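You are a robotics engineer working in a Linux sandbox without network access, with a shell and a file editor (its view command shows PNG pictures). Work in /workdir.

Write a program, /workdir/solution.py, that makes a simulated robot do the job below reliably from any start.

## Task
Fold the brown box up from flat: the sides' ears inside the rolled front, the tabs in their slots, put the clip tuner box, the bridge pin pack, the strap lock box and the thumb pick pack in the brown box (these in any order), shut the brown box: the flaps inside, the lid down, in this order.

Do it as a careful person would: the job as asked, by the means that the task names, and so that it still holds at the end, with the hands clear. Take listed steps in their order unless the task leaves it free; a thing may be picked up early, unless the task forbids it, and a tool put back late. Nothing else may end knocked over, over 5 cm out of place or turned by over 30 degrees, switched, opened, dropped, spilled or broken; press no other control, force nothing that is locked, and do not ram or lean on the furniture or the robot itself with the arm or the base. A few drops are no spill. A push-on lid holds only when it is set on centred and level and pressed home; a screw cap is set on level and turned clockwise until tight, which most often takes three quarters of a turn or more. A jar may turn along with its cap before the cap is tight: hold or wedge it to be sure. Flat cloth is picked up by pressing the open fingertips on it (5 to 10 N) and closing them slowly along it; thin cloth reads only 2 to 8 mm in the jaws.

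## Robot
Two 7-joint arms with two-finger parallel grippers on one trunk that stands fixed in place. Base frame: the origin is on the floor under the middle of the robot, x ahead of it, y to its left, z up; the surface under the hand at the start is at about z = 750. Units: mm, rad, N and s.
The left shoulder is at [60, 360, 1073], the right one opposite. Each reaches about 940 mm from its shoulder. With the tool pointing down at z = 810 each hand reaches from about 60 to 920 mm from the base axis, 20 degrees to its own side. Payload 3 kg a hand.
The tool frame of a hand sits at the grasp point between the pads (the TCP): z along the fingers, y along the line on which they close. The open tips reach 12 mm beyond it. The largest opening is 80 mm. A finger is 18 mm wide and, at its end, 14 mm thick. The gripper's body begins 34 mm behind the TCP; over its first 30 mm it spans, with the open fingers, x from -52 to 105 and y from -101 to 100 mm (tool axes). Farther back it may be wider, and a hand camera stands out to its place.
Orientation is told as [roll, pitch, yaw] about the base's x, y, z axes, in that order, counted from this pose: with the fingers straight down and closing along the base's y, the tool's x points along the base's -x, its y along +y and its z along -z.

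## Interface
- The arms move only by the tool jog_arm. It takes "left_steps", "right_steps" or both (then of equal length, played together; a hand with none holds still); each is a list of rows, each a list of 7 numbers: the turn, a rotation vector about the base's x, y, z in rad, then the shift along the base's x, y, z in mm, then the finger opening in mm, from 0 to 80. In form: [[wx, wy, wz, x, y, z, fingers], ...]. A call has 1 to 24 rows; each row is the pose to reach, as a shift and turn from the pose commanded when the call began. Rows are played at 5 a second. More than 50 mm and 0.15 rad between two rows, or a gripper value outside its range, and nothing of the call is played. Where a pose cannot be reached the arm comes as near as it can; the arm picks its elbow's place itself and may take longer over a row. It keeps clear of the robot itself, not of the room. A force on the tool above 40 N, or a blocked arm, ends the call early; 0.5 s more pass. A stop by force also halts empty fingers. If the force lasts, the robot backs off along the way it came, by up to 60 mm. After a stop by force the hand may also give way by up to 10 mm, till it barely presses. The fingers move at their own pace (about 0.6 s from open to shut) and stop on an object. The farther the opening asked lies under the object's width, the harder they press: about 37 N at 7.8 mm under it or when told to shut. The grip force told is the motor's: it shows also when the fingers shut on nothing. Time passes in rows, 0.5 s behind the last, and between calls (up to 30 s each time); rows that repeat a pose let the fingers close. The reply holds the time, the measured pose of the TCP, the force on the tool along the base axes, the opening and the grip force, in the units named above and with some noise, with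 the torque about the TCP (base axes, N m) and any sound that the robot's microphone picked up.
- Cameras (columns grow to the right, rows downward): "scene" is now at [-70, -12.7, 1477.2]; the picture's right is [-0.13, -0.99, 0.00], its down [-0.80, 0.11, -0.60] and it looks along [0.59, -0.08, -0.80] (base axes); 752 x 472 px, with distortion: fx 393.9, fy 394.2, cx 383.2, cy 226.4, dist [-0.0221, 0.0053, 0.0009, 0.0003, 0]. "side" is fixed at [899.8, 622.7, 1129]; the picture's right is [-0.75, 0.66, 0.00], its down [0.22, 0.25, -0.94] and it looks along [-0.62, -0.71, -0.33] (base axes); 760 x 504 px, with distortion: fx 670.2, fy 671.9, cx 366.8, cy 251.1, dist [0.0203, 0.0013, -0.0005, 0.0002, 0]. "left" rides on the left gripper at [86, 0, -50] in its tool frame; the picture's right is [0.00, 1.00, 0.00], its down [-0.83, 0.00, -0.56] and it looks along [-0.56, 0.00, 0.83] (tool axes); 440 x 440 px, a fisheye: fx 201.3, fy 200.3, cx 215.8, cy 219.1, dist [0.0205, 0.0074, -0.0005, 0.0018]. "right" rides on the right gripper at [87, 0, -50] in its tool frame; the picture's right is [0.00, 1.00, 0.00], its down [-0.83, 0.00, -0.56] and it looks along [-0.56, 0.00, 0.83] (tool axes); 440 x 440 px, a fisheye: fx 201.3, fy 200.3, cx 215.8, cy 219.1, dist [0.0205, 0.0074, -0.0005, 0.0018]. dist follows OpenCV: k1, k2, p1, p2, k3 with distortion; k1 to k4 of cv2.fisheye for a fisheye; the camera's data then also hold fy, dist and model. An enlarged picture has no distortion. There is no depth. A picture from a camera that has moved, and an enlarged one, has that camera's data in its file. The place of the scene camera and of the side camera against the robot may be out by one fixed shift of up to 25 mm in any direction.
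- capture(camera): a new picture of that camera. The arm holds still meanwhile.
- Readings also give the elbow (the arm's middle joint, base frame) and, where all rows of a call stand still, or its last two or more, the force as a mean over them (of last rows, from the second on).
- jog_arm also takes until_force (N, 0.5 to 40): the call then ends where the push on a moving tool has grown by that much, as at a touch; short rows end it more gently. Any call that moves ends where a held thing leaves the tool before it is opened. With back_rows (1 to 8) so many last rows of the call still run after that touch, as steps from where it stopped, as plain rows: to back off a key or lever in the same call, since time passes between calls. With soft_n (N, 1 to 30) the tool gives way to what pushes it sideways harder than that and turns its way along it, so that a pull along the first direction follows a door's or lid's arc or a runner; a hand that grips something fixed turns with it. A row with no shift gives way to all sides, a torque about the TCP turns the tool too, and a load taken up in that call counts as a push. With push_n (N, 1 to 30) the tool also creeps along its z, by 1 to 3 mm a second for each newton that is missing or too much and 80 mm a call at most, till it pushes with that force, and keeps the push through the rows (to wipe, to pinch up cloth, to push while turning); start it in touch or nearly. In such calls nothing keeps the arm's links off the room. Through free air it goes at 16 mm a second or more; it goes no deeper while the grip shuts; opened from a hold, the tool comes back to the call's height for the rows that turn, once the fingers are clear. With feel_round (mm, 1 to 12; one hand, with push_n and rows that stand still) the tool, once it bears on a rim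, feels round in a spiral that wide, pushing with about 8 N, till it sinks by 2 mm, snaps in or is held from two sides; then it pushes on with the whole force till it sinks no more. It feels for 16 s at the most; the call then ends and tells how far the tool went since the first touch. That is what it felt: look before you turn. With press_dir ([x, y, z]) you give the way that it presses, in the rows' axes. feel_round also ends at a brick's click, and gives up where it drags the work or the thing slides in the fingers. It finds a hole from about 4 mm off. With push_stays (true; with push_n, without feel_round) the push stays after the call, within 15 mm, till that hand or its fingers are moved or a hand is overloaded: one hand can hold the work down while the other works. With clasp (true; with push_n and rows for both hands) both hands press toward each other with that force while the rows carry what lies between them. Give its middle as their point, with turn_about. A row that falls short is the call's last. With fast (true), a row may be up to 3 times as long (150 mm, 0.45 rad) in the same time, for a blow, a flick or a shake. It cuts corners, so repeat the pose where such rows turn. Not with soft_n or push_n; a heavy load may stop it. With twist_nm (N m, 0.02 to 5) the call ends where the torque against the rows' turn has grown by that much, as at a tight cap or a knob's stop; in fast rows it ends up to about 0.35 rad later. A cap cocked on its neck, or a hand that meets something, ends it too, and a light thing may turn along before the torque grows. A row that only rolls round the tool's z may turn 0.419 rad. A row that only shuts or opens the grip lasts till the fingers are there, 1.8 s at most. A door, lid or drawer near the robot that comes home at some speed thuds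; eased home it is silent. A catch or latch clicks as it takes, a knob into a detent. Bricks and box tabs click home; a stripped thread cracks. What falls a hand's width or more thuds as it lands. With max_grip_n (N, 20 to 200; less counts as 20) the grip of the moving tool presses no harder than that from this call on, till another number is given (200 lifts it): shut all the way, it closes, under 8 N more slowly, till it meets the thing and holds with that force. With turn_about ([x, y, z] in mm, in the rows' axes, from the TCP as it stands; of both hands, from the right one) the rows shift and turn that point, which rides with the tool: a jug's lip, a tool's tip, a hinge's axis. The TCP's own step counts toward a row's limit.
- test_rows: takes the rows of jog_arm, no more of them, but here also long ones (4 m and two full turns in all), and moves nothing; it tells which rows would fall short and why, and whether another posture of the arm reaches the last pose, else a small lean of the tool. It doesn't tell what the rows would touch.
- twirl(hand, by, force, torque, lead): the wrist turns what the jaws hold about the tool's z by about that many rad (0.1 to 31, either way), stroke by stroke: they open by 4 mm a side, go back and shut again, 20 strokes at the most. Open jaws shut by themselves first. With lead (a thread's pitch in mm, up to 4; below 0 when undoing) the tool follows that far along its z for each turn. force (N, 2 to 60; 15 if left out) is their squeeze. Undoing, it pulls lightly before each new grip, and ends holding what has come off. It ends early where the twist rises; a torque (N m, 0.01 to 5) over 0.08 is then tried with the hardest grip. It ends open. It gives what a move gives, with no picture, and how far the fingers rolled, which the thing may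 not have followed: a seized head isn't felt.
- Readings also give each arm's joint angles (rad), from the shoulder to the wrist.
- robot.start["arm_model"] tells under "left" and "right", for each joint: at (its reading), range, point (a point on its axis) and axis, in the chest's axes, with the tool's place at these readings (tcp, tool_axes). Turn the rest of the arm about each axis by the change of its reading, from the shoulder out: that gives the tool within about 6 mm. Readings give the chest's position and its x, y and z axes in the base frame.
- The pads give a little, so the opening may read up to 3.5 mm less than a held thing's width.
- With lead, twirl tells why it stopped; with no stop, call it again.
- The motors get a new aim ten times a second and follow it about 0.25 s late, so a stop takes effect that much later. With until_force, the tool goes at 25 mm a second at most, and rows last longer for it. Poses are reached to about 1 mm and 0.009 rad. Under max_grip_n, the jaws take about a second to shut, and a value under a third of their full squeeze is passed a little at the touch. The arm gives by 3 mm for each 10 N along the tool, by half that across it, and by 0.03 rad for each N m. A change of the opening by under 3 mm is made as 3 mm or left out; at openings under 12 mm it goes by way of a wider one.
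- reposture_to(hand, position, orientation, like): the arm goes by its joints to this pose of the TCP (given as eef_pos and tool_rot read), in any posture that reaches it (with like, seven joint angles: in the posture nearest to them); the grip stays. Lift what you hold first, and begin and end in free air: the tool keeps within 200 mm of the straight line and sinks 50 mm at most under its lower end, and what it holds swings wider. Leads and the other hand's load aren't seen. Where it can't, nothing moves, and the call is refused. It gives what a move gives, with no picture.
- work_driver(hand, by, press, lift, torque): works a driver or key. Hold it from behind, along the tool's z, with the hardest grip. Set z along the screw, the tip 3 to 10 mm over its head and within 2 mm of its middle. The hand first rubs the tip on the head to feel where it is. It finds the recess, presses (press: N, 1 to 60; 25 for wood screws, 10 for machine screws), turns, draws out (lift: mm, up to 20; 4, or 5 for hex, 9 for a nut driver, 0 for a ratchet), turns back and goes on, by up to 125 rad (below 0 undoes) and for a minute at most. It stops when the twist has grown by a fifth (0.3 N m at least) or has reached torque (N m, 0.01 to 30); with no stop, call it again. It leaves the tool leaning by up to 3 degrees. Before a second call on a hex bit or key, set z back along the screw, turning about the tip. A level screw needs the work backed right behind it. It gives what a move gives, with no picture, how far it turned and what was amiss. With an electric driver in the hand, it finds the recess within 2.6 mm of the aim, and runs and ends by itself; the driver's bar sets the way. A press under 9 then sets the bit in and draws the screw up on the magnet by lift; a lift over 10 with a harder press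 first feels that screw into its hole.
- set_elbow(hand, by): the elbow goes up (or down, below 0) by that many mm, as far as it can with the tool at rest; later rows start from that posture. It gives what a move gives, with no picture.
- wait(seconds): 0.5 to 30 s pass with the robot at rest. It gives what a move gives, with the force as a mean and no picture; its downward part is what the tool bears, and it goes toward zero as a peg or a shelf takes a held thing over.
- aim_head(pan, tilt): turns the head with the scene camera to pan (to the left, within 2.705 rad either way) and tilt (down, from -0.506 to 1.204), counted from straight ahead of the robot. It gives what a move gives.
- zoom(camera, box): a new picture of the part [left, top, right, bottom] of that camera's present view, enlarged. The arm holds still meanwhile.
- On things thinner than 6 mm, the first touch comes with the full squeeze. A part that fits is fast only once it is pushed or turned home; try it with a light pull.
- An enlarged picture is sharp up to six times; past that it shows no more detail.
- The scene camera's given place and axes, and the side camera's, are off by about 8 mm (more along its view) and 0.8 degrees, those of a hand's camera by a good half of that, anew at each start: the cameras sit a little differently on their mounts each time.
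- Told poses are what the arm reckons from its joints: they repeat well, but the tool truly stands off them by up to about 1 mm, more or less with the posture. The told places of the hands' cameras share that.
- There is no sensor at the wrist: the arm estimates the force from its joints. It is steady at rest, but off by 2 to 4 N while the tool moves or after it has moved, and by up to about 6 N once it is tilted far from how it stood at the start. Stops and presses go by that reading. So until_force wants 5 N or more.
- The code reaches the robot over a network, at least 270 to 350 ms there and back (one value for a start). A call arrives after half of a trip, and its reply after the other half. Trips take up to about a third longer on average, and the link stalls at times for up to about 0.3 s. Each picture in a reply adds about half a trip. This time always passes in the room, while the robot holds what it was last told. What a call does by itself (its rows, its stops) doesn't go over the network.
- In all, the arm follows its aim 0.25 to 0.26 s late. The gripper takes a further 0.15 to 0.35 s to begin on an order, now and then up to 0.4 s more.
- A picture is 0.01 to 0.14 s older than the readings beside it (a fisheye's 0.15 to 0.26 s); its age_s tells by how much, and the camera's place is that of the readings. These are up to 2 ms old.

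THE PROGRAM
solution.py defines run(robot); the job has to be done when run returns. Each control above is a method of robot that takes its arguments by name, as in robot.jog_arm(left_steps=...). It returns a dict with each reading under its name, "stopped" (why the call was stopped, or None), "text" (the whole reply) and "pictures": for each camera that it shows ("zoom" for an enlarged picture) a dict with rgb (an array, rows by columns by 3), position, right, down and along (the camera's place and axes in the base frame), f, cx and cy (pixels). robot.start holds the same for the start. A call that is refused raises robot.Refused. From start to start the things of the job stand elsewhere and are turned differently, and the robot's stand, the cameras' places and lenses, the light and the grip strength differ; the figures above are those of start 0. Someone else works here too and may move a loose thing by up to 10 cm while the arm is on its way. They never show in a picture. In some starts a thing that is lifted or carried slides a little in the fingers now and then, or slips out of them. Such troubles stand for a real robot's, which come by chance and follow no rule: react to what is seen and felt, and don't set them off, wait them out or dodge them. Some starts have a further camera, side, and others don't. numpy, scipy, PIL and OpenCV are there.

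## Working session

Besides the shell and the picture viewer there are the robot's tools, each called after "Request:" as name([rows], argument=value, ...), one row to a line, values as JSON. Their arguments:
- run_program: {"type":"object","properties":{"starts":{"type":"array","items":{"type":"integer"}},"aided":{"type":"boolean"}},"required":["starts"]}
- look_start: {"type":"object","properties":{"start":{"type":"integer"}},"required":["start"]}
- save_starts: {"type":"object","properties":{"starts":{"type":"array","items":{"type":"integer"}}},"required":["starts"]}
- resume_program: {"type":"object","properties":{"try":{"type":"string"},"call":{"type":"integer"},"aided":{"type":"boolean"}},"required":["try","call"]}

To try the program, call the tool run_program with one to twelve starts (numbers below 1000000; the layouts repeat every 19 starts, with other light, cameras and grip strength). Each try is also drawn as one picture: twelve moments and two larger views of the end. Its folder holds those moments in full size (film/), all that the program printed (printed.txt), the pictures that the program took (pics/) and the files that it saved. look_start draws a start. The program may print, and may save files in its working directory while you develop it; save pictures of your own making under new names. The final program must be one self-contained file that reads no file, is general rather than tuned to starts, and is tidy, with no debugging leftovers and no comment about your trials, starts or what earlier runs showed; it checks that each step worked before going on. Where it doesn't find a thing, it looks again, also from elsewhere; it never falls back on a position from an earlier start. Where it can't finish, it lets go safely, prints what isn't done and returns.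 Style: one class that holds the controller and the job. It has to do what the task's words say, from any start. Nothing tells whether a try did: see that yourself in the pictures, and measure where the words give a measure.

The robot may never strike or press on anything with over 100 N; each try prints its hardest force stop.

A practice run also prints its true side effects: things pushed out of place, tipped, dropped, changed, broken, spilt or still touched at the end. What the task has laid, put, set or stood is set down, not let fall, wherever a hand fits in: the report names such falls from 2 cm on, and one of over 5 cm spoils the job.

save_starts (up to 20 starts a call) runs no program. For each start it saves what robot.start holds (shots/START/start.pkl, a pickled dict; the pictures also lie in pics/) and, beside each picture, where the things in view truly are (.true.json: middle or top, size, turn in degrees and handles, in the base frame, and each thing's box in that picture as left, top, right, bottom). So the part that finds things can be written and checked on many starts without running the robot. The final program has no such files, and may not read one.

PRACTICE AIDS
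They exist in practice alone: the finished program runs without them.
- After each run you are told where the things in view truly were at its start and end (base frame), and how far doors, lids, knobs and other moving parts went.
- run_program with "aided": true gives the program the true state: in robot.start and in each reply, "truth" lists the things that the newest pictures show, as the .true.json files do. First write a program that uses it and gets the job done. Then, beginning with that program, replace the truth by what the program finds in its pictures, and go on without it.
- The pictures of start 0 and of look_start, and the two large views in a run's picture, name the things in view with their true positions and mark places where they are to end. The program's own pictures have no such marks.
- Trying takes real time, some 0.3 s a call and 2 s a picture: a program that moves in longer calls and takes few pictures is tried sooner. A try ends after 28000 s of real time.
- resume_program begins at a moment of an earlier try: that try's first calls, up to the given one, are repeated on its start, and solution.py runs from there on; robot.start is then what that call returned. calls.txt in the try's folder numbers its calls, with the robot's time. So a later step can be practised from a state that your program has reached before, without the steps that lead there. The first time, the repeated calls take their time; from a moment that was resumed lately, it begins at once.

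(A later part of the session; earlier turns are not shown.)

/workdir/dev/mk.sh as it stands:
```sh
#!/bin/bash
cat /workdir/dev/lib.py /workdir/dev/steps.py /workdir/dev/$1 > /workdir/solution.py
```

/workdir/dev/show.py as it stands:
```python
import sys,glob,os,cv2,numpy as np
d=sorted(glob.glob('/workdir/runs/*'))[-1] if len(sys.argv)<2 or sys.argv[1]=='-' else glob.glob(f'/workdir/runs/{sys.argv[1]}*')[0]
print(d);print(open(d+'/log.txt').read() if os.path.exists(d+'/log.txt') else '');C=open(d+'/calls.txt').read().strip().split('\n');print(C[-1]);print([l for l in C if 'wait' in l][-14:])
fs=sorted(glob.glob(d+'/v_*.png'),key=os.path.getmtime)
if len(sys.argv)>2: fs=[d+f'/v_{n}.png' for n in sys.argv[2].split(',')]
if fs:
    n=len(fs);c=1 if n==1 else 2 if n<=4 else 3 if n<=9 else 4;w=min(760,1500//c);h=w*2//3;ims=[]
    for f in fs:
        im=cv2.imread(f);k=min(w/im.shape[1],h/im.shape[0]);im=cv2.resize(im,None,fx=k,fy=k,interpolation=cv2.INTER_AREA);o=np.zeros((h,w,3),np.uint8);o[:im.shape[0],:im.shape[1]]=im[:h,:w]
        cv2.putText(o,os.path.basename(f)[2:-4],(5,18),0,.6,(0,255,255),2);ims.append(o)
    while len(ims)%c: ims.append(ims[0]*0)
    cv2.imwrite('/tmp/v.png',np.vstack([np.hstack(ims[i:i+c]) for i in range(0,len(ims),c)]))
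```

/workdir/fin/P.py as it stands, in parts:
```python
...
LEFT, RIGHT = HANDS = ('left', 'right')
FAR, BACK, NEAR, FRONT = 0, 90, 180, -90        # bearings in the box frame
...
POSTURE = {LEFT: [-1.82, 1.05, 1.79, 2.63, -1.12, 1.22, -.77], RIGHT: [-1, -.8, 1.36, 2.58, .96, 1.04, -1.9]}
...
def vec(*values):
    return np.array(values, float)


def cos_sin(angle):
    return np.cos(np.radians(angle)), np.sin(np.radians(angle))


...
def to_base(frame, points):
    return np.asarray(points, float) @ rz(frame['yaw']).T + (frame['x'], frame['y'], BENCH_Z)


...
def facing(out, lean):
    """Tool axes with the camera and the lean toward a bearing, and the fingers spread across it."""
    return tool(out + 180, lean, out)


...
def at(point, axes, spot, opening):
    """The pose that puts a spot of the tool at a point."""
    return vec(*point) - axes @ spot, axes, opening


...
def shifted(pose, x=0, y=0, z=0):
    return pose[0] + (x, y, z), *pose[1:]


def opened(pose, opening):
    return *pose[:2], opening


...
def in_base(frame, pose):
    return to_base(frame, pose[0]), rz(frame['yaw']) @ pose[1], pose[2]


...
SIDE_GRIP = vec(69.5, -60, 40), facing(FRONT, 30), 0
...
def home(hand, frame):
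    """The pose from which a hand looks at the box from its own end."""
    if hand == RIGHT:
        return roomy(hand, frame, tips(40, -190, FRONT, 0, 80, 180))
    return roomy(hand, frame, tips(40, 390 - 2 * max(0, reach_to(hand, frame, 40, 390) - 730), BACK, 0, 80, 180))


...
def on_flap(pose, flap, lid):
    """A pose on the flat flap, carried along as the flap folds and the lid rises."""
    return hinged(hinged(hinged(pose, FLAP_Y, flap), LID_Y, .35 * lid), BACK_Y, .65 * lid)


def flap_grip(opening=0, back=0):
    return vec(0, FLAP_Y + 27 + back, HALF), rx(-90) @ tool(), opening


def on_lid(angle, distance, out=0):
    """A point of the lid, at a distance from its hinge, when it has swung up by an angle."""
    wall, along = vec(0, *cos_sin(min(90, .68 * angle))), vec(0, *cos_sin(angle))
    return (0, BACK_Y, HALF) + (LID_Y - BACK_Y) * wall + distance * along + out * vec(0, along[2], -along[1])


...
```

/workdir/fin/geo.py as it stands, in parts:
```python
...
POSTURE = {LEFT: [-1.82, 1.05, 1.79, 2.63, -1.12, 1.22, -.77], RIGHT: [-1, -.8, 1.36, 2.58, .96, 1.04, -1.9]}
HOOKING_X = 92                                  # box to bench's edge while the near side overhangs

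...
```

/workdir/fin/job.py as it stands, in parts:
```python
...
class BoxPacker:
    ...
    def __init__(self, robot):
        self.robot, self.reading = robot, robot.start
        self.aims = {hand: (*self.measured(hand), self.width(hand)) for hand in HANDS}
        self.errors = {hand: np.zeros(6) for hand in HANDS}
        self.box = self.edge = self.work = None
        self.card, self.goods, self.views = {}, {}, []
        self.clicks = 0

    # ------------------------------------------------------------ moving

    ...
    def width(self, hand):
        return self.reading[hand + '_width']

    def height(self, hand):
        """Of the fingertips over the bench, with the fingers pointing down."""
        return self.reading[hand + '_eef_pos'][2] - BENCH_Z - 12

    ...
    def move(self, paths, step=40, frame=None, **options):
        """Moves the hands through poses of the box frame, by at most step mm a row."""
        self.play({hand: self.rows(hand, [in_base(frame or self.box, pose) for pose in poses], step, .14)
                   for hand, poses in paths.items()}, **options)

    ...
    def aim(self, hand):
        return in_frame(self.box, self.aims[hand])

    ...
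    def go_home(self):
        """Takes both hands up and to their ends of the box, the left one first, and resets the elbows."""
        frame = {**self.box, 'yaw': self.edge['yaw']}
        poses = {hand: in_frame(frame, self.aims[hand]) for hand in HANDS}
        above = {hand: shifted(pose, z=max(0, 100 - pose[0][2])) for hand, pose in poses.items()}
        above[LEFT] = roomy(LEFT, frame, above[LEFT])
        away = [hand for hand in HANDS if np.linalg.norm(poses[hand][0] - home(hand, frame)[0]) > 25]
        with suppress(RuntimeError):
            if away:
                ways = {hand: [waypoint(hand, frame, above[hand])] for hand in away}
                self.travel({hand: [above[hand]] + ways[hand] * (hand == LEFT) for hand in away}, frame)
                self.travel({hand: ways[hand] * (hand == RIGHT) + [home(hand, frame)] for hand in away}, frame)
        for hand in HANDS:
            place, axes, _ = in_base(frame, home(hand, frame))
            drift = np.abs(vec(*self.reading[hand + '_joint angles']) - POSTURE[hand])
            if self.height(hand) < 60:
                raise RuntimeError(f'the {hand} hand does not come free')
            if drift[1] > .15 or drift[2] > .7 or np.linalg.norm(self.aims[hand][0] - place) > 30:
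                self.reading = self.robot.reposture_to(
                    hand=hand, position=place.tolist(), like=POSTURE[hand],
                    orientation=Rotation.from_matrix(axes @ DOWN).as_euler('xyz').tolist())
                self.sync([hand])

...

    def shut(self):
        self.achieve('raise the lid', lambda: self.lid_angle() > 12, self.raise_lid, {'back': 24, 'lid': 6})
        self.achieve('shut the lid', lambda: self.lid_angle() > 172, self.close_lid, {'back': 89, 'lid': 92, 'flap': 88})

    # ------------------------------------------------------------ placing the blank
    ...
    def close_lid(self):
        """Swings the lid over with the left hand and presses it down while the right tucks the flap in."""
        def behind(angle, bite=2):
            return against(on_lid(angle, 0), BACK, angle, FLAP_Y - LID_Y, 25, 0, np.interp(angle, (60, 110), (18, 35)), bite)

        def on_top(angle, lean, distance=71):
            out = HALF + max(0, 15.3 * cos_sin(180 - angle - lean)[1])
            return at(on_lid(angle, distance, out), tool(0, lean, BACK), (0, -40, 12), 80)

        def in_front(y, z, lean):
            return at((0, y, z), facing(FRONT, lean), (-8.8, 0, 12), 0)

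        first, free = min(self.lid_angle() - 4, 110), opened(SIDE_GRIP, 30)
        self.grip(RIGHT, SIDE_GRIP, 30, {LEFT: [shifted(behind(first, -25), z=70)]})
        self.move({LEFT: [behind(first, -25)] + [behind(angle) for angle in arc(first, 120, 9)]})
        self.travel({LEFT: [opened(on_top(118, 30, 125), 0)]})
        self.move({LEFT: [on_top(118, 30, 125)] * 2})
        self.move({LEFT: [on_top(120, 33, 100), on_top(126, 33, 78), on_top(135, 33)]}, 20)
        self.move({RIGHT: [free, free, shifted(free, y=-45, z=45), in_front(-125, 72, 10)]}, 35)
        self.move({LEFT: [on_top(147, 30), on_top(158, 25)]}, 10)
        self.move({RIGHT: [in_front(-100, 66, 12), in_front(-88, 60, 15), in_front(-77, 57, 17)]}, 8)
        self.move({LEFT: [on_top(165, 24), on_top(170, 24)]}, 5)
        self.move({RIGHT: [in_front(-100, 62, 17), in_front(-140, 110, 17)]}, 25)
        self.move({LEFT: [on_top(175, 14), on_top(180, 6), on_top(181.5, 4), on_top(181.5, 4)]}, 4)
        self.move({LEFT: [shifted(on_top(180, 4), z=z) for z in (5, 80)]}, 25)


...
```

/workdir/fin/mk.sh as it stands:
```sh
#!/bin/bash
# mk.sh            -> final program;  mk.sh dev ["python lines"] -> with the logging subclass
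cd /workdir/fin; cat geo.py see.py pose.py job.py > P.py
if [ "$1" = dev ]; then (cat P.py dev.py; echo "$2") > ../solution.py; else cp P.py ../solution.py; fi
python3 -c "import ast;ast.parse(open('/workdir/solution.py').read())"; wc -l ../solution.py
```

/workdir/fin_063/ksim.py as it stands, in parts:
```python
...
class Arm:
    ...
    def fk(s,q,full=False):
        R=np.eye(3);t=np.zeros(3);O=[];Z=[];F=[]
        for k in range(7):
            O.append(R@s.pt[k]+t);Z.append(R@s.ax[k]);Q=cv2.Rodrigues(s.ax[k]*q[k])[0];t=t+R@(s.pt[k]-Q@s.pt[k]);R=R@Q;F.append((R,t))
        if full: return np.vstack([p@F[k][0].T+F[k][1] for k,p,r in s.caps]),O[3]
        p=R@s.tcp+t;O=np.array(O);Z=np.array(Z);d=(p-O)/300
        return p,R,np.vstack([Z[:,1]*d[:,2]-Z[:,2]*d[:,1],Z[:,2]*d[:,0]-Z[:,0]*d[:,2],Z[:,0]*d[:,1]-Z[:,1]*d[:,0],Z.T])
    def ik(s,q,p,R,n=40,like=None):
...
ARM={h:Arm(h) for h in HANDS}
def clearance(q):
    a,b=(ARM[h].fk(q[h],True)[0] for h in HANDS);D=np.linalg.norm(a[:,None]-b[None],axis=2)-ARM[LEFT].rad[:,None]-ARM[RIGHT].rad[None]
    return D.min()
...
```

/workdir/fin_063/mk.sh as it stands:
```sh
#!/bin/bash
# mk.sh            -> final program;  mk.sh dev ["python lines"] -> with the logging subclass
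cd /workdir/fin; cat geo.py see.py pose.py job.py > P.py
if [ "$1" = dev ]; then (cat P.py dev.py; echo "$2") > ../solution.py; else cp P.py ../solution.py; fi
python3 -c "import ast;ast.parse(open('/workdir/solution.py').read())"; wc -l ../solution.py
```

View /tmp/v.png

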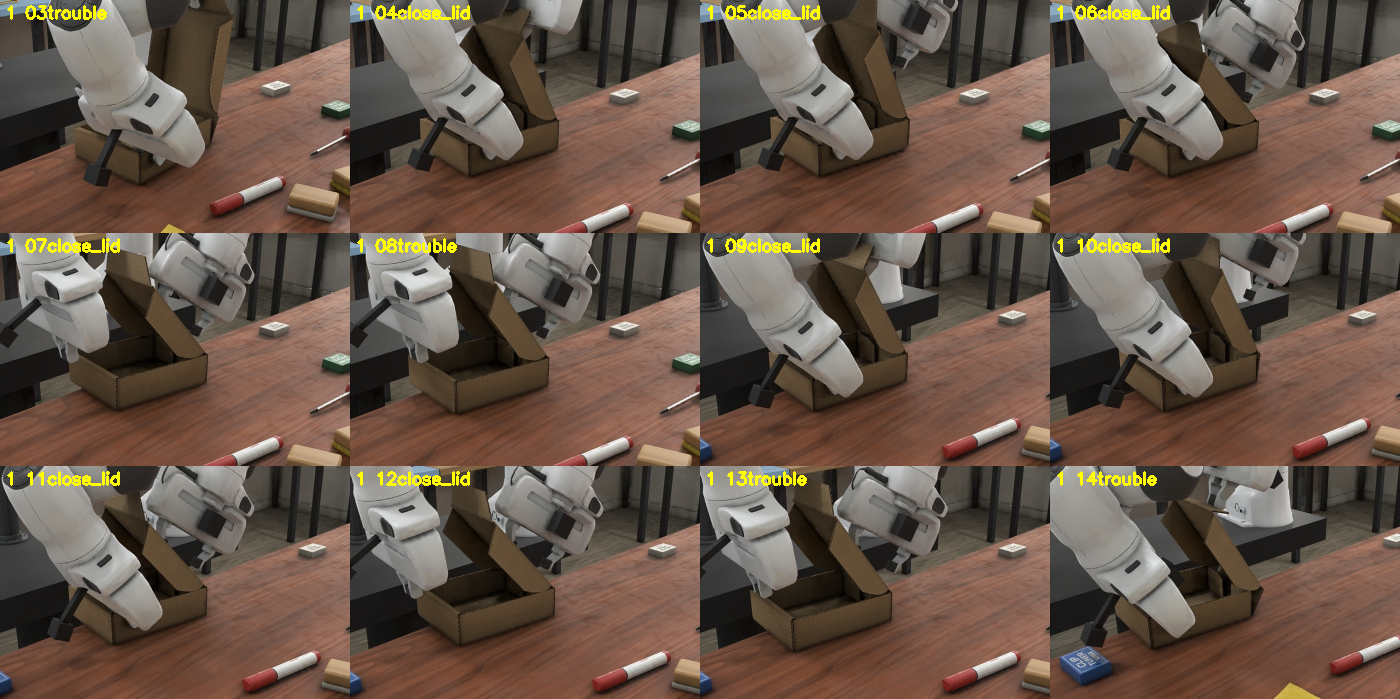

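```bash
cd /workdir/fin; cat ksim.py; cat kd.py
```

```text
"""offline kinematic run of the job: joint margins and arm-arm clearance per step"""
import pickle,glob,json,sys,traceback,importlib
import numpy as np,cv2
import P
from P import *
S0=pickle.load(open('/workdir/shots/0/start.pkl','rb'))
EDGE={0:317,1:368,2:290,3:305,4:262,5:217,6:317,7:254,8:358,9:437,10:224,11:311,12:236,13:287,14:263,15:354,17:212,18:231}
class Arm:
    def __init__(s,h):
        s.h=h;m=S0['arm_model'][h];s.rng=np.array(m['range']);g=-1 if h==LEFT else 1;y=SHOULDER[h][1]
        s.pt=vec((60,y,1073),(60,y,1073),(60,y,1389),(142.5,y,1389),(60,y,1773),(60,y,1773),(-28,y,1880));s.ax=vec((0,0,g),(0,1,0),(0,0,g),(0,1,0),(0,0,g),(0,1,0),(0,0,g));s.tcp=vec(-28,y,1980)
        # capsules: link index (after which joint), ends in the zero pose, radius
        C=[(2,(60,0,1169),(60,0,1319),60),(3,(142,-60,1389),(142,60,1389),60),(4,(60,0,1463),(60,0,1563),60),(4,(60,70,1573),(60,90,1713),28),(5,(60,-10,1773),(60,80,1773),50),
           (6,(-28,0,1720),(-28,0,1860),44),(6,(-28,-75,1915),(-28,75,1915),30),(6,(20,0,1905),(70,0,1915),18),(0,(60,0,750),(60,0,1073),70),(1,(60,-60,1073),(60,60,1073),60)]
        s.caps=[(k,np.linspace(vec(*a),vec(*b),5)+(0,y,0),r) for k,a,b,r in C];s.rad=np.repeat([c[2] for c in s.caps],5)
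    def fk(s,q,full=False):
        R=np.eye(3);t=np.zeros(3);O=[];Z=[];F=[]
        for k in range(7):
            O.append(R@s.pt[k]+t);Z.append(R@s.ax[k]);Q=cv2.Rodrigues(s.ax[k]*q[k])[0];t=t+R@(s.pt[k]-Q@s.pt[k]);R=R@Q;F.append((R,t))
        if full: return np.vstack([p@F[k][0].T+F[k][1] for k,p,r in s.caps]),O[3]
        p=R@s.tcp+t;O=np.array(O);Z=np.array(Z);d=(p-O)/300
        return p,R,np.vstack([Z[:,1]*d[:,2]-Z[:,2]*d[:,1],Z[:,2]*d[:,0]-Z[:,0]*d[:,2],Z[:,0]*d[:,1]-Z[:,1]*d[:,0],Z.T])
    def ik(s,q,p,R,n=40,like=None):
        q=np.array(q,float)
        for i in range(n):
            a,Q,J=s.fk(q);e=np.r_[(p-a)/300,cv2.Rodrigues(R@Q.T)[0][:,0]];k=np.linalg.norm(e)
            if k<2e-3 and like is None: break
            for _ in range(2):
                H=J.T@np.linalg.inv(J@J.T+1e-3*np.eye(6));d=H@(e*min(1,.12/(k+1e-9)))
                if like is not None and i<n-8: d+=.3*(np.eye(7)-H@J)@(like-q)
                hit=(q+d<s.rng[:,0])|(q+d>s.rng[:,1])
                if not hit.any(): break
                J=J*~hit
            q=np.clip(q+d,*s.rng.T)
        return q,k
ARM={h:Arm(h) for h in HANDS}
def clearance(q):
    a,b=(ARM[h].fk(q[h],True)[0] for h in HANDS);D=np.linalg.norm(a[:,None]-b[None],axis=2)-ARM[LEFT].rad[:,None]-ARM[RIGHT].rad[None]
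    return D.min()
def own(h,q):
    a=ARM[h].fk(q,True)[0];r=ARM[h].rad;return (np.linalg.norm(a[20:40,None]-a[None,40:],axis=2)-r[20:40,None]-r[None,40:]).min()
class Fake:
    class Refused(Exception): pass
    def __init__(s,S):
        s.q={h:np.array(S[h+'_joint angles']) for h in HANDS};s.cmd={h:ARM[h].fk(s.q[h])[:2] for h in HANDS};s.w={h:80 for h in HANDS};s.t=0;s.start=s.reply();s.stat={};s.tag='start';s.nrep=0
    def reply(s):
        r={'stopped':None,'text':'','heard':'click, click'}
        for h in HANDS:
            p,R=s.cmd[h];r.update({h+'_eef_pos':list(p),h+'_tool_rot':list(Rotation.from_matrix(R@DOWN).as_euler('xyz')),h+'_width':s.w[h],h+'_grasp_force':0,h+'_joint angles':list(s.q[h]),h+'_elbow':list(ARM[h].fk(s.q[h],True)[1])})
        return r
    def note(s,err):
        d=s.stat.setdefault(s.tag,{'arms':(999,),'l':(9,),'r':(9,),'own':(999,),'err':(0,),'sing':(9,)});ln=[f.name[:8]+str(f.lineno) for f in traceback.extract_stack() if f.filename.endswith('P.py') and f.name not in('play','move','travel')][-1]
        d['arms']=min(d['arms'],(round(clearance(s.q)),ln))
        for h in HANDS:
            m=np.minimum(s.q[h]-ARM[h].rng[:,0],ARM[h].rng[:,1]-s.q[h]);d[h[0]]=min(d[h[0]],(round(m.min(),2),int(m.argmin()+1),ln));d['own']=min(d['own'],(round(own(h,s.q[h])),h[0],ln));d['sing']=min(d['sing'],(round(s.q[h][5],2),h[0],ln))
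        d['err']=max(d['err'],(round(err*300),ln))
    def jog_arm(s,**k):
        c=dict(s.cmd);rows={h:k[h+'_steps'] for h in HANDS if h+'_steps' in k};n=len(list(rows.values())[0]);s.t+=.85+.2*n;assert n<=24
        last={h:np.zeros(7) for h in rows}
        for i in range(n):
            e=0;moved=False
            for h in rows:
                r=np.array(rows[h][i]);f=3 if k.get('fast') else 1
                assert np.linalg.norm((r-last[h])[3:6])<=50*f and np.linalg.norm(rotvec(rot(r[:3])@rot(last[h][:3]).T))<=.15*f and 0<=r[6]<=80
                moved|=np.abs(r-last[h])[:6].max()>1e-6;last[h]=r
                s.cmd[h]=c[h][0]+r[3:6],rot(r[:3])@c[h][1];s.w[h]=r[6];s.q[h],x=ARM[h].ik(s.q[h],*s.cmd[h]);e=max(e,x)
            if moved: s.note(e)
        return s.reply()
    def reposture_to(s,hand,position,orientation,like):
        s.cmd[hand]=vec(*position),Rotation.from_euler('xyz',orientation).as_matrix()@DOWN;s.q[hand],e=ARM[hand].ik(like,*s.cmd[hand],60,np.array(like));s.t+=4;s.nrep+=1;s.note(e);return s.reply()
class Dry(BoxPacker):
    def __init__(s,n):
        s.S=pickle.load(open(f'/workdir/shots/{n}/start.pkl','rb'));super().__init__(Fake(s.S));s.n=n;s.fw=None
    def survey(s):
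        n=s.n;T={t['name']:t for f in glob.glob(f'/workdir/shots/{n}/pics/*.true.json') for t in json.load(open(f))['things']};f=lambda t:dict(x=t['centre'][0],y=t['centre'][1],yaw=t['yaw'])
        s.box=f(T['brown box']);s.edge=dict(x=EDGE[n],y=s.box['y'],yaw=0) if n in EDGE else frame_at(dict(x=0,y=0,yaw=-44.5),278,398)
        s.true={g:f(T[g]) for g in GOODS};s.goods=dict(s.true);s.work=work_place(s.box,s.edge);s.go_home()
    def look(s,e): s.box.update(e);s.robot.t+=2.5
    def view(s,h): s.robot.t+=.6
    def spot(s,name,*a): s.goods[name]=s.true[name];return True
    def width(s,h): return getattr(s,'fw',None) or 3
    def height(s,h): return max(.5,super().height(h))
    def bare(s,p): return to_frame(s.edge,p)[...,0].max()<300 and all(np.abs(to_frame(g,p))[...,:2].max(-1).min()>28 for g in s.true.values())
    def lower(s,hand,grip,*a): s.fw=grip['across'];super().lower(hand,grip,*a);return True
    def carry(s,name,target,floor=0):
        tag=s.robot.tag;s.robot.tag=tag if floor else 'park';h=super().carry(name,target,floor);s.fw=None;s.true[name]=s.goods[name];s.go_home() if not floor else 0;s.robot.tag=tag;return h
    def achieve(s,what,done,step,expected=None,attempts=3):
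        s.robot.tag=('pack' if 'pack' in what else what.replace('fold the ','').replace('the ','')[:14])+str(list((expected or {'':''}).values())[0]);super().achieve(what,done,step,expected,attempts)
def one(n,verbose=False):
    j=Dry(n);j.run();o=[]
    for tag,d in j.robot.stat.items():
        if tag=='start': continue
        bad={k:v for k,v in d.items() if verbose or {'arms':v[0]<ARMS,'l':v[0]<.04,'r':v[0]<.04,'own':v[0]<25,'err':v[0]>2,'sing':v[0]<.05}[k]}
        if bad: o.append(tag+': '+' '.join(k+'='+','.join(map(str,v)) for k,v in bad.items()))
    return f"{n} work({j.work['x']:.0f},{j.work['y']:.0f}) t={j.robot.t:.0f} rep={j.robot.nrep}\n   "+'\n   '.join(o)
ARMS=13
if __name__=='__main__':
    import multiprocessing as mp
    v='-v' in sys.argv;L=[int(a) for a in sys.argv[1:] if a!='-v'] or range(19)
    with mp.Pool(2) as p:
        for r in p.imap(partial(one,verbose=v),L): print(r,flush=True)
"""feasibility over the work place"""
import kb,kc
from kc import *
XS=[380,400,420,450];YS=[-170,-130,-90,-50,-10,30]
class At(Dry):
    def __init__(s,X,Y): super().__init__(0);s.XY=X,Y
    def survey(s):
        X,Y=s.XY;s.edge=dict(x=X-165,y=Y,yaw=0);s.box=frame_at(s.edge,92,0);s.work=frame_at(s.edge,165,0);s.goods={};s.go_home()
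    def clear_way(s): pass
    def pack(s): pass
def rec(X,Y):
    ksim.Fake=Rec;j=At(X,Y);j.run();return j.robot.rec
def other(q):
    q=np.array(q,float);q[0]-=np.pi*np.sign(q[0]);q[1]*=-1;q[2]-=np.pi*np.sign(q[2]);return q
F={LEFT:[other([1.21,-.74,-1.27,2.67,-.9,.97,-.92]),other([1.32,-1.05,-1.35,2.63,-1.12,1.22,-.77]),other([1.41,-1.39,-1.36,2.61,-1.3,1.52,-.68]),[-1.02,-.51,1.09,2.7,.64,.8,-2.04],other([-1.2,-.74,1.27,2.67,.9,.97,-2.22]),other([-1.32,-1.05,1.35,2.63,1.12,1.22,-2.36])],
RIGHT:[[-.95,-.69,1.34,2.59,.87,.95,-1.85],[-1.05,-1.01,1.39,2.56,1.1,1.2,-2],other([-.95,-.69,1.34,2.59,.87,.95,-1.85]),other([-1.05,-1.01,1.39,2.56,1.1,1.2,-2]),other([1.7,-.85,-1.37,2.58,-1,1.07,-.51]),other([1.78,-1.18,-1.39,2.55,-1.21,1.35,-.39])]}
def tab(h,tag):
    Q,E=sim(h,tag,np.array(F[h]),range(len(kc.D)));A=ARM[h];M=np.minimum(Q-A.rng[:,0],A.rng[:,1]-Q).min((0,3));E=E.max(0);S=Q[...,5].min(0)
    c=np.where(E>8,'#',np.where((E>2)|(M<.03),'x',np.where(S<.1,'s','.'))).reshape(len(XS),len(YS),-1)
    return f'{tag[:14]:14s} '+' | '.join(' '.join(''.join(c[i,:,f]) for i in range(len(XS))) for f in range(c.shape[2]))
if __name__=='__main__':
    import multiprocessing as mp
    with mp.Pool(2) as p: kc.D=p.starmap(rec,[(X,Y) for X in XS for Y in YS])
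    with mp.Pool(2) as p:
        for h in HANDS:
            print(h);print('\n'.join(p.starmap(tab,[(h,t) for t in kc.D[0] if t!='start'])))
```

```bash
cd /workdir/fin; cat > ke.py <<'E'
from ksim import *
def lidpts(phi):
    o=[]
    for x in(-60,0,60):
        for d in(60,120,173): o.append(on_lid(phi,d)+(x,0,0))
        for f in(40,62): o.append(on_lid(phi,173)+41*vec(0,*cos_sin(phi+f))+(x*.8,0,0))
    return np.array(o)
A=ARM[RIGHT]
def in_front(y,z,lean): return at((0,y,z),facing(FRONT,lean),(-8.8,0,12),0)
for like in ([-1,-.8,1.36,2.58,.96,1.04,-1.9],[.4,0,0,2.5,0,.9,-1.2],[1.2,-.4,-.8,2.5,-.4,.9,-.7],[1.7,-.85,-1.37,2.58,-1,1.07,-.51]):
  print(like)
  for X,Y in((380,-90),(380,45),(480,-50),(545,-80),(545,45)):
    b=dict(x=X,y=Y,yaw=4);q,e=A.ik(like,*in_base(b,home(RIGHT,b))[:2],60,np.array(like));o=[np.round(q,1)]
    for pose,phis in((shifted(SIDE_GRIP,z=50),[60]),(SIDE_GRIP,[100,120,135]),(in_front(-125,72,10),[135,147,158]),(in_front(-77,57,17),[])):
        q,e=A.ik(q,*in_base(b,pose)[:2],80);P=A.fk(q,True)[0];m=np.minimum(q-A.rng[:,0],A.rng[:,1]-q)
        o.append(f'e{e*300:.0f} m{m.min():.2f} q6={q[5]:.1f} '+','.join(str(round((np.linalg.norm(P[:30,None]-to_base(b,lidpts(f))[None],axis=2)-A.rad[:30,None]).min())) for f in phis))
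        if pose is SIDE_GRIP:
            L=ARM[LEFT];l=POSTURE[LEFT]
            for lid in(0,40,70,96): l,e=L.ik(l,*in_base(b,on_flap(flap_grip(0,4),72-.42*lid,lid))[:2],80)
            o.append(f'arms{clearance({LEFT:l,RIGHT:q}):.0f} e{e*300:.0f}')
    print(' ',X,Y,*o,sep=' | ')
E
./mk.sh >/dev/null; OMP_NUM_THREADS=1 python3 ke.py
```

```text
[-1, -0.8, 1.36, 2.58, 0.96, 1.04, -1.9]
  | 380 | -90 | [-1.  -0.8  1.3  2.7  0.9  1.  -2.1] | e0 m0.51 q6=0.9 228 | e0 m0.56 q6=0.9 68,25,14 | arms-47 e0 | e1 m0.27 q6=0.6 44,42,64 | e0 m0.32 q6=0.6 
  | 380 | 45 | [-0.9 -0.8  1.4  2.5  1.   1.1 -1.8] | e0 m0.71 q6=0.9 230 | e0 m0.71 q6=1.0 64,23,14 | arms-41 e0 | e0 m0.46 q6=0.8 44,43,65 | e1 m0.54 q6=0.8 
  | 480 | -50 | [-1.4 -0.8  1.6  2.3  0.9  1.  -2. ] | e0 m0.74 q6=1.0 228 | e0 m0.64 q6=1.0 64,24,14 | arms-51 e0 | e0 m0.60 q6=0.8 44,43,65 | e0 m0.65 q6=0.8 
  | 545 | -80 | [-1.7 -0.8  1.7  2.1  1.   1.1 -2.1] | e0 m0.72 q6=1.2 228 | e0 m0.64 q6=1.1 64,24,13 | arms-49 e0 | e0 m0.78 q6=1.0 44,43,65 | e0 m0.80 q6=1.0 
  | 545 | 45 | [-1.5 -0.9  1.7  2.   1.   1.2 -1.9] | e0 m0.70 q6=1.1 232 | e0 m0.63 q6=1.1 66,24,14 | arms-20 e0 | e0 m0.82 q6=1.0 44,43,65 | e0 m0.78 q6=1.0 
[0.4, 0, 0, 2.5, 0, 0.9, -1.2]
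  | 380 | -90 | [ 0.3 -0.3 -0.1  2.8 -0.   0.7 -1.4] | e0 m0.49 q6=0.5 228 | e0 m0.56 q6=0.5 67,25,13 | arms-51 e0 | e0 m0.19 q6=0.3 44,43,65 | e0 m0.29 q6=0.3 
  | 380 | 45 | [ 0.5 -0.1  0.1  2.6  0.   0.7 -1.1] | e0 m0.68 q6=0.4 233 | e0 m0.74 q6=0.3 64,23,13 | arms-27 e0 | e0 m0.37 q6=0.3 44,43,65 | e0 m0.48 q6=0.2 
  | 480 | -50 | [ 0.3  0.  -0.1  2.4  0.   0.7 -1.4] | e0 m0.80 q6=0.5 232 | e0 m0.85 q6=0.5 65,23,13 | arms-31 e0 | e0 m0.51 q6=0.4 44,43,65 | e0 m0.57 q6=0.3 
  | 545 | -80 | [ 0.3  0.2 -0.1  2.2  0.   0.8 -1.5] | e0 m0.98 q6=0.6 234 | e0 m1.02 q6=0.5 68,25,13 | arms-19 e0 | e0 m0.69 q6=0.5 44,43,65 | e0 m0.73 q6=0.4 
  | 545 | 45 | [ 0.4  0.3 -0.   2.1  0.   0.8 -1.3] | e1 m1.08 q6=0.5 245 | e0 m0.98 q6=0.4 77,26,13 | arms-18 e0 | e0 m0.83 q6=0.5 44,43,65 | e0 m0.88 q6=0.4 
[1.2, -0.4, -0.8, 2.5, -0.4, 0.9, -0.7]
  | 380 | -90 | [ 1.1 -0.5 -1.   2.7 -0.6  0.8 -1. ] | e0 m0.38 q6=0.2 256 | e0 m0.42 q6=0.1 98,39,13 | arms7 e0 | e0 m0.15 q6=0.2 44,43,65 | e0 m0.18 q6=0.1 
  | 380 | 45 | [ 1.4 -0.2 -0.9  2.6 -0.2  0.7 -0.9] | e0 m0.71 q6=0.6 230 | e0 m0.76 q6=0.7 63,23,14 | arms-44 e0 | e0 m0.41 q6=0.4 44,43,65 | e0 m0.52 q6=0.4 
  | 480 | -50 | [ 1.1  0.  -0.8  2.4  0.   0.7 -1.4] | e0 m0.84 q6=0.7 229 | e0 m0.88 q6=0.7 63,23,13 | arms-49 e0 | e0 m0.54 q6=0.5 44,43,65 | e0 m0.61 q6=0.5 
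  | 545 | -80 | [ 0.8  0.2 -0.6  2.2  0.2  0.8 -1.6] | e0 m1.01 q6=0.8 230 | e0 m1.05 q6=0.7 64,23,13 | arms-38 e0 | e0 m0.71 q6=0.5 44,43,65 | e0 m0.76 q6=0.5 
  | 545 | 45 | [ 0.9  0.3 -0.5  2.1  0.2  0.8 -1.4] | e0 m1.12 q6=0.7 237 | e0 m1.01 q6=0.6 71,26,13 | arms-21 e0 | e0 m0.85 q6=0.5 44,43,65 | e1 m0.92 q6=0.5 
[1.7, -0.85, -1.37, 2.58, -1, 1.07, -0.51]
  | 380 | -90 | [ 1.5 -0.9 -1.3  2.7 -1.   1.1 -0.7] | e0 m0.50 q6=0.6 256 | e0 m0.54 q6=0.5 140,65,13 | arms80 e0 | e0 m0.27 q6=0.7 44,42,64 | e0 m0.32 q6=0.6 
  | 380 | 45 | [ 1.9 -0.8 -1.4  2.5 -1.   1.  -0.4] | e0 m0.43 q6=0.4 256 | e1 m0.34 q6=0.3 141,65,13 | arms80 e0 | e0 m0.45 q6=0.6 44,43,65 | e0 m0.39 q6=0.5 
  | 480 | -50 | [ 1.9 -0.9 -1.6  2.3 -1.   1.1 -0.7] | e0 m0.48 q6=0.7 256 | e0 m0.43 q6=0.6 140,65,13 | arms80 e0 | e0 m0.60 q6=0.8 44,43,65 | e0 m0.64 q6=0.7 
  | 545 | -80 | [ 2.  -0.9 -1.7  2.1 -1.   1.2 -0.8] | e0 m0.38 q6=0.8 256 | e0 m0.33 q6=0.7 140,65,13 | arms73 e0 | e0 m0.67 q6=0.9 44,43,65 | e0 m0.58 q6=0.8 
  | 545 | 45 | [ 2.3 -1.  -1.7  2.  -1.   1.2 -0.6] | e0 m0.35 q6=0.8 256 | e0 m0.29 q6=0.7 140,65,13 | arms80 e0 | e0 m0.47 q6=0.9 44,43,65 | e0 m0.39 q6=0.8 
```

```bash
cd /workdir/fin; python3 - <<'E'
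s=open('job.py').read()
s=s.replace("""        self.clicks = 0

    # ---""","""        self.posture, self.clicks = dict(POSTURE), 0

    # ---""")
s=s.replace("- POSTURE[hand])","- self.posture[hand])").replace("like=POSTURE[hand]","like=self.posture[hand]")
s=s.replace("""        for hand in HANDS:
            with suppress(RuntimeError):
                if self.reading[hand + '_grasp_force'] > 5 and self.width(hand) > 1.5:
                    self.move({hand: [shifted(self.aim(hand), z=min(0, 6 - self.height(hand)))]}, 5, until_force=6)
                    self.move({hand: [opened(self.aim(hand), min(80, self.width(hand) + 12))] * 3})
""","""        for hand in [hand for hand in HANDS if self.reading[hand + '_grasp_force'] > 5 and self.width(hand) > 1.5]:
            with suppress(RuntimeError):
                if self.width(hand) > 20:
                    self.move({hand: [shifted(self.aim(hand), z=min(0, 6 - self.height(hand)))]}, 5, until_force=6)
            with suppress(RuntimeError):
                self.move({hand: [opened(self.aim(hand), min(80, max(24, self.width(hand) + 12)))] * 3})
""")
s=s.replace("""    def shut(self):
""","""    def shut(self):
        self.posture[RIGHT] = ELBOW_OUT
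        self.go_home()
""")
s=s.replace("on_top(126, 33, 78), on_top(135, 33)]","on_top(124, 33, 78), on_top(130, 33)]")
s=s.replace("shifted(free, y=-45, z=45), in_front(-125, 72, 10)]","shifted(free, y=-22, z=38), shifted(free, y=-55, z=48),\n                           in_front(-125, 72, 10)]")
s=s.replace("[on_top(147, 30), on_top(158, 25)]","[on_top(139, 32), on_top(148, 30), on_top(158, 25)]")
open('job.py','w').write(s)
g=open('geo.py').read()
g=g.replace("""HOOKING_X = 92 ""","""ELBOW_OUT = [1.9, -.9, -1.5, 2.45, -1, 1.07, -.6]  # the right arm, swung out of the lid's way
HOOKING_X = 92 """)
open('geo.py','w').write(g)
E
./mk.sh dev "Dev.pack=lambda s:None; Dev.SHOTS=('close_lid',); Dev.clear_way=lambda s:None"
```

```text
1476 ../solution.py
```

Request:
resume_program(try="064_start1", call=214, aided=true)

```text
start 1: the program ran to its end; ended at 582 s after 74 calls; force stops 1, the hardest at 46 N; side effects: none; picture: runs/066_start1/film.png
truly, at the start (base frame, mm): brown box middle [479.0, -80.0, 751.0], turned -3.0 degrees; clip tuner box middle [502.0, -350.0, 759.0], turned -58.0 degrees; brown box inside top [479.0, -78.0, 753.0], turned -3.0 degrees; bridge pin pack middle [468.0, 353.0, 758.0], turned -96.0 degrees; strap lock box middle [630.0, -351.0, 759.0], turned -79.0 degrees; thumb pick pack middle [622.0, 331.0, 758.0], turned -98.0 degrees; brown box lid flap middle [496.0, 255.0, 751.0], turned to 0.0 degrees (shut 90.0, open 0.0); brown box lid middle [490.0, 148.0, 751.0], turned to 0.0 degrees (shut 90.0, open 0.0); brown box left lid wing middle [407.0, 156.0, 751.0], turned to 0.0 degrees (shut 90.0, open 0.0); brown box right lid wing middle [575.0, 147.0, 751.0], turned to 0.0 degrees (shut 90.0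, open 0.0); brown box inner wall middle [470.0, -253.0, 751.0], turned to 0.0 degrees (shut 90.0, open 0.0); brown box wall top middle [472.0, -225.0, 751.0], turned to -0.0 degrees (shut 90.0, open 0.0); brown box front wall middle [473.0, -197.0, 751.0], turned to -0.0 degrees (shut 90.0, open 0.0); brown box back wall middle [485.0, 37.0, 751.0], turned to -0.0 degrees (shut 90.0, open 0.0); cross screwdriver middle [695.0, 220.0, 765.0], turned -97.0 degrees; brown box left front ear middle [379.0, -193.0, 751.0], turned to -0.0 degrees (shut 90.0, open 0.0)
truly, at the end (base frame, mm): brown box middle [482.0, -130.0, 751.0], turned 5.0 degrees; clip tuner box middle [428.0, -365.0, 759.0], turned -179.0 degrees; brown box inside top [482.0, -128.0, 753.0], turned 5.0 degrees; bridge pin pack middle [468.0, 353.0, 758.0], turned -96.0 degrees; strap lock box middle [630.0, -351.0, 759.0], turned -79.0 degrees; thumb pick pack middle [622.0, 331.0, 758.0], turned -98.0 degrees; brown box wall top middle [489.0, -218.0, 802.0], turned to 84.4 degrees (shut 90.0, open 0.0); brown box front wall middle [490.0, -221.0, 777.0], turned to 89.5 degrees (shut 90.0, open 0.0); brown box inner wall middle [489.0, -214.0, 777.0], turned to 94.8 degrees (shut 90.0, open 0.0); brown box lid flap middle [489.0, -211.0, 778.0], turned to 89.2 degrees (shut 90.0, open 0.0); brown box lid middle [482.0, -125.0, 800.0], turned to 91.1 degrees (shut 90.0, open 0.0); cross screwdriver middle [695.0, 220.0, 765.0], turned -97.0 degrees; brown box right lid wing middle [547.0, -123.0, 780.0], turned to 87.9 degrees (shut 90.0, open 0.0); brown box right side middle [551.0, -124.0, 777.0], turned to 89.7 degrees (shut 90.0, open 0.0); brown box left lid wing middle [417.0, -133.0,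 780.0], turned to 87.8 degrees (shut 90.0, open 0.0); brown box left side middle [413.0, -135.0, 777.0], turned to 89.3 degrees (shut 90.0, open 0.0)
truly, parts that move: brown box lid flap turns from 90 (shut) to 0 (open) degrees: 0 at the start, 0 to 143.5 on the way, 89.2 at the end; brown box lid turns from 90 (shut) to 0 (open) degrees: 0 at the start, -1.4 to 91.1 on the way, 91.1 at the end; brown box left lid wing turns from 90 (shut) to 0 (open) degrees: 0 at the start, 0 to 87.8 on the way, 87.8 at the end; brown box right lid wing turns from 90 (shut) to 0 (open) degrees: 0 at the start, 0 to 87.9 on the way, 87.9 at the end; brown box inner wall turns from 90 (shut) to 0 (open) degrees: 0 at the start, 0 to 95 on the way, 94.8 at the end; brown box wall top turns from 90 (shut) to 0 (open) degrees: -0 at the start, -0 to 84.4 on the way, 84.4 at the end; brown box front wall turns from 90 (shut) to 0 (open) degrees: -0 at the start, -0 to 89.7 on the way, 89.5 at the end; brown box back wall turns from 90 (shut) to 0 (open) degrees: -0 at the start, -0 to 90.6 on the way, 90 at the end
Trouble while trying to shut the lid: stopped in row 3 (left hand): the force on the tool passed its limit at 46 N (the readings are from after the stop); the commanded pose is now the measured one
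```

```bash
cd /workdir/fin; python3 show.py - -p "0[1-9]|1[0-2]" | cut -c1-170 | head -50
```

```text
== 066_start1
resumed ir/runs/064_start1/state.pkl ['fold the flap 62']
  reposture left
  reposture right
  reposture left
 493.8 at(109,-62,4.0) moved(0,-6,0.7) err(1.4,-0.6,-0.2) ba=23 li=8/6 q0.95 F3,3 #232 raise the lid 24,6
  shot 1 close_lid fr=90 to=84 in=95 li=28 fl=64 fs=90 fw=87 ns=89 nw=86 [1. 0. 2.] 0.0
     l[ -1  43 177] w0.0 F[1 2 0] q[-0.7  1.   1.4  2.3 -1.1  0.6 -0.1] r[ 70 -60  41] w2.6 F[ 2 -2  0] q[ 2.2 -1.2 -2.   2.2 -1.2  0.6 -0.7]
  shot 2 close_lid fr=90 to=84 in=95 ba=90 li=25 fl=64 fs=90 fw=87 nw=86 nbe=93 [2. 0. 2.] 0.0
     l[  0  90 155] w79.9 F[0 1 1] q[-0.8  0.7  1.3  2.5 -0.8  0.3  1.1] r[ 70 -60  40] w2.6 F[ 1 -3  1] q[ 2.2 -1.2 -2.   2.2 -1.2  0.6 -0.7]
  shot 3 close_lid fr=90 to=84 in=95 ba=90 li=39 fs=90 fw=87 fbe=90 nw=86 nbe=93 [2. 0. 2.] 0.0
     l[ 0 92 98] w79.9 F[1 1 2] q[-0.6  0.8  1.   2.4 -0.9  0.1  1.1] r[ 70 -60  40] w2.6 F[ 2 -2  0] q[ 2.2 -1.2 -2.   2.2 -1.2  0.6 -0.7]
  shot 4 close_lid fr=90 to=84 in=95 ba=90 li=36 fw=87 fbe=90 ns=89 nw=86 nbe=93 [ 1. -4.  1.] 0.0
     l[ 0 92 98] w79.9 F[ 0 -1  3] q[-0.6  0.8  1.   2.4 -0.9  0.1  1.1] r[   0 -136   83] w0.0 F[2 0 0] q[ 2.  -0.9 -1.9  2.5 -1.2  0.7 -0.6]
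  shot 5 close_lid fr=90 to=84 in=95 ba=90 li=55 fl=53 fw=88 fbe=91 nw=87 nbe=93 [  2. -11.   1.] 0.0
     l[ 1 71 81] w79.5 F[-4 16 24] q[-0.5  0.8  0.9  2.4 -0.9  0.2  1.2] r[   1 -140   81] w0.0 F[  2 -14  -4] q[ 2.  -0.9 -1.9  2.5 -1.2  0.7 -0.6]
  shot 6 close_lid fr=90 to=84 in=95 ba=84 li=66 fl=144 fw=88 fbe=89 nw=87 nbe=89 [  3. -13.   1.] 0.0
     l[ 1 74 76] w77.5 F[-1 18 12] q[-0.4  0.7  0.9  2.4 -0.9  0.2  1.2] r[  3 -96  68] w0.0 F[  0 -25   5] q[ 2.1 -1.  -2.   2.4 -1.2  0.6 -0.5]
  ! 523.8 close_lid:1308 stopped in row 3 (left hand): the force on the tool passed its limit at 46 N (the readings
     l[ 2 72 77] w79.9 F[1 2 7] q[-0.4  0.8  0.9  2.4 -0.9  0.2  1.2] r[  3 -97  68] w0.0 F[ 0 -6  0] q[ 2.1 -1.  -2.   2.4 -1.2  0.6 -0.6]
  TROUBLE stopped in row 3 (left hand): the force on the tool passed its limit at 46 N (th
     l[ 2 72 77] w79.9 F[1 2 7] q[-0.4  0.8  0.9  2.4 -0.9  0.2  1.2] r[  3 -97  68] w0.0 F[ 0 -6  0] q[ 2.1 -1.  -2.   2.4 -1.2  0.6 -0.6]
  shot 7 trouble fr=90 to=84 in=95 ba=88 li=61 fl=134 fw=88 fbe=90 nw=87 nbe=89 [  4. -13.   1.] -1.0
  reposture left
 533.1 at(117,-127,4.6) moved(4,-66,0.6) err(-0.2,-0.2,0.5) ba=44 li=39 fl=53/79 q0.69 F29,25
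  shot 8 close_lid fr=90 to=84 in=95 li=47 fl=79 fs=90 fw=87 fbe=90 ns=89 nw=86 [ 0. -1.  2.] 1.0
     l[  0  42 177] w0.0 F[1 0 0] q[-0.5  0.9  1.3  2.1 -1.   0.6 -0.1] r[ 69 -59  40] w2.6 F[ 2 -2  2] q[ 2.1 -1.3 -2.   2.2 -1.1  0.6 -0.9]
  shot 9 close_lid fr=90 to=84 in=95 ba=75 li=44 fl=79 fs=90 fw=87 nw=86 nbe=90 [ 0. -1.  1.] 1.0
     l[  0  91 156] w79.9 F[ 2 -1  0] q[-0.5  0.6  1.1  2.3 -0.6  0.2  1.1] r[ 69 -59  40] w2.6 F[ 1 -2  3] q[ 2.1 -1.3 -2.   2.2 -1.1  0.6 -0.9]
  shot 10 close_lid fr=90 to=84 in=95 ba=78 li=55 fs=90 fw=87 fbe=90 nw=86 nbe=90 [ 0. -1.  1.] 1.0
     l[-1 92 98] w79.9 F[1 0 2] q[-0.3  0.7  0.9  2.3 -0.6  0.   1.1] r[ 69 -60  40] w2.6 F[ 2 -2  1] q[ 2.1 -1.3 -2.   2.2 -1.1  0.6 -0.9]
  shot 11 close_lid fr=90 to=84 in=95 ba=79 li=53 fl=79 fw=87 fbe=90 nw=86 nbe=90 [-0. -3.  1.] 1.0
     l[-1 93 98] w79.9 F[3 1 2] q[-0.3  0.7  0.9  2.3 -0.6  0.   1.1] r[   0 -136   82] w0.0 F[ 2 -2  0] q[ 1.9 -0.9 -1.9  2.5 -1.2  0.8 -0.7]
  shot 12 close_lid fr=90 to=84 in=95 ba=90 li=66 fl=79 fw=88 fbe=90 nw=87 nbe=90 [-1. -4.  1.] 1.0
     l[-1 69 74] w79.9 F[ 1 -1  2] q[-0.1  0.7  0.7  2.2 -0.6  0.1  1.2] r[   0 -136   82] w0.0 F[ 3 -1  0] q[ 1.9 -0.9 -1.9  2.5 -1.2  0.8 -0.7]
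  shot 13 close_lid fr=90 to=84 in=95 ba=88 li=68 fl=94 fw=88 fbe=90 nw=87 nbe=90 [-1. -3.  1.] 1.0
     l[-1 69 74] w79.9 F[1 1 0] q[-0.1  0.7  0.7  2.2 -0.6  0.1  1.2] r[  0 -90  67] w0.0 F[ 1 -5  5] q[ 2.  -1.  -1.9  2.5 -1.2  0.7 -0.7]
  shot 14 close_lid fr=90 to=84 in=95 ba=89 li=80 fl=110 fw=88 fbe=90 nw=88 nbe=90 [-1. -3.  1.] 1.0
     l[-1 64 60] w79.9 F[2 1 2] q[-0.   0.7  0.7  2.2 -0.7  0.1  1.2] r[  0 -90  67] w0.0 F[ 1 -5  5] q[ 2.  -1.  -1.9  2.5 -1.2  0.7 -0.7]
  shot 15 close_lid to=84 ba=89 li=80 fl=95 fs=90 fw=88 fbe=90 ns=89 nw=88 nbe=90 [-1. -3.  1.] 1.0
     l[-1 64 60] w79.9 F[3 0 2] q[-0.   0.7  0.7  2.2 -0.7  0.1  1.2] r[  -1 -152  119] w0.0 F[ 1 -2  0] q[ 1.7 -1.  -1.7  2.5 -1.1  0.8 -0.9]
  shot 16 close_lid fr=90 to=84 ba=90 li=91 fs=90 fw=88 fbe=90 ns=89 nw=88 nbe=90 [-1. -3.  1.] 1.0
     l[ 0 62 61] w79.9 F[ 2 -1  3] q[ 0.2  0.7  0.6  2.  -0.6  0.6  1.3] r[   0 -152  118] w0.0 F[ 1 -1  0] q[ 1.7 -1.  -1.7  2.5 -1.1  0.8 -0.9]
  shot 17 close_lid fr=90 to=84 in=95 ba=90 li=91 fl=89 fw=88 fbe=90 nw=88 nbe=90 [-1. -3.  1.] 1.0
     l[  0  62 142] w79.9 F[ 3 -1 -1] q[ 0.   0.5  0.8  2.1 -0.5  0.7  1.2] r[   0 -152  118] w0.0 F[ 2 -1  0] q[ 1.7 -1.  -1.7  2.5 -1.1  0.8 -0.9]
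  reposture left
 577.1 at(118,-129,4.7) moved(1,-2,0.2) err(1.7,0.4,-0.4) ba=92 li=82/91 fl=88/89 q0.81 F4,8 #287 shut the lid 89,92,88
  shot 18 end fr=90 to=84 in=95 li=91 fl=89 fs=90 fw=88 ns=89 nw=88 [-2. -0.  1.] 0.0
END 580.8 7
```

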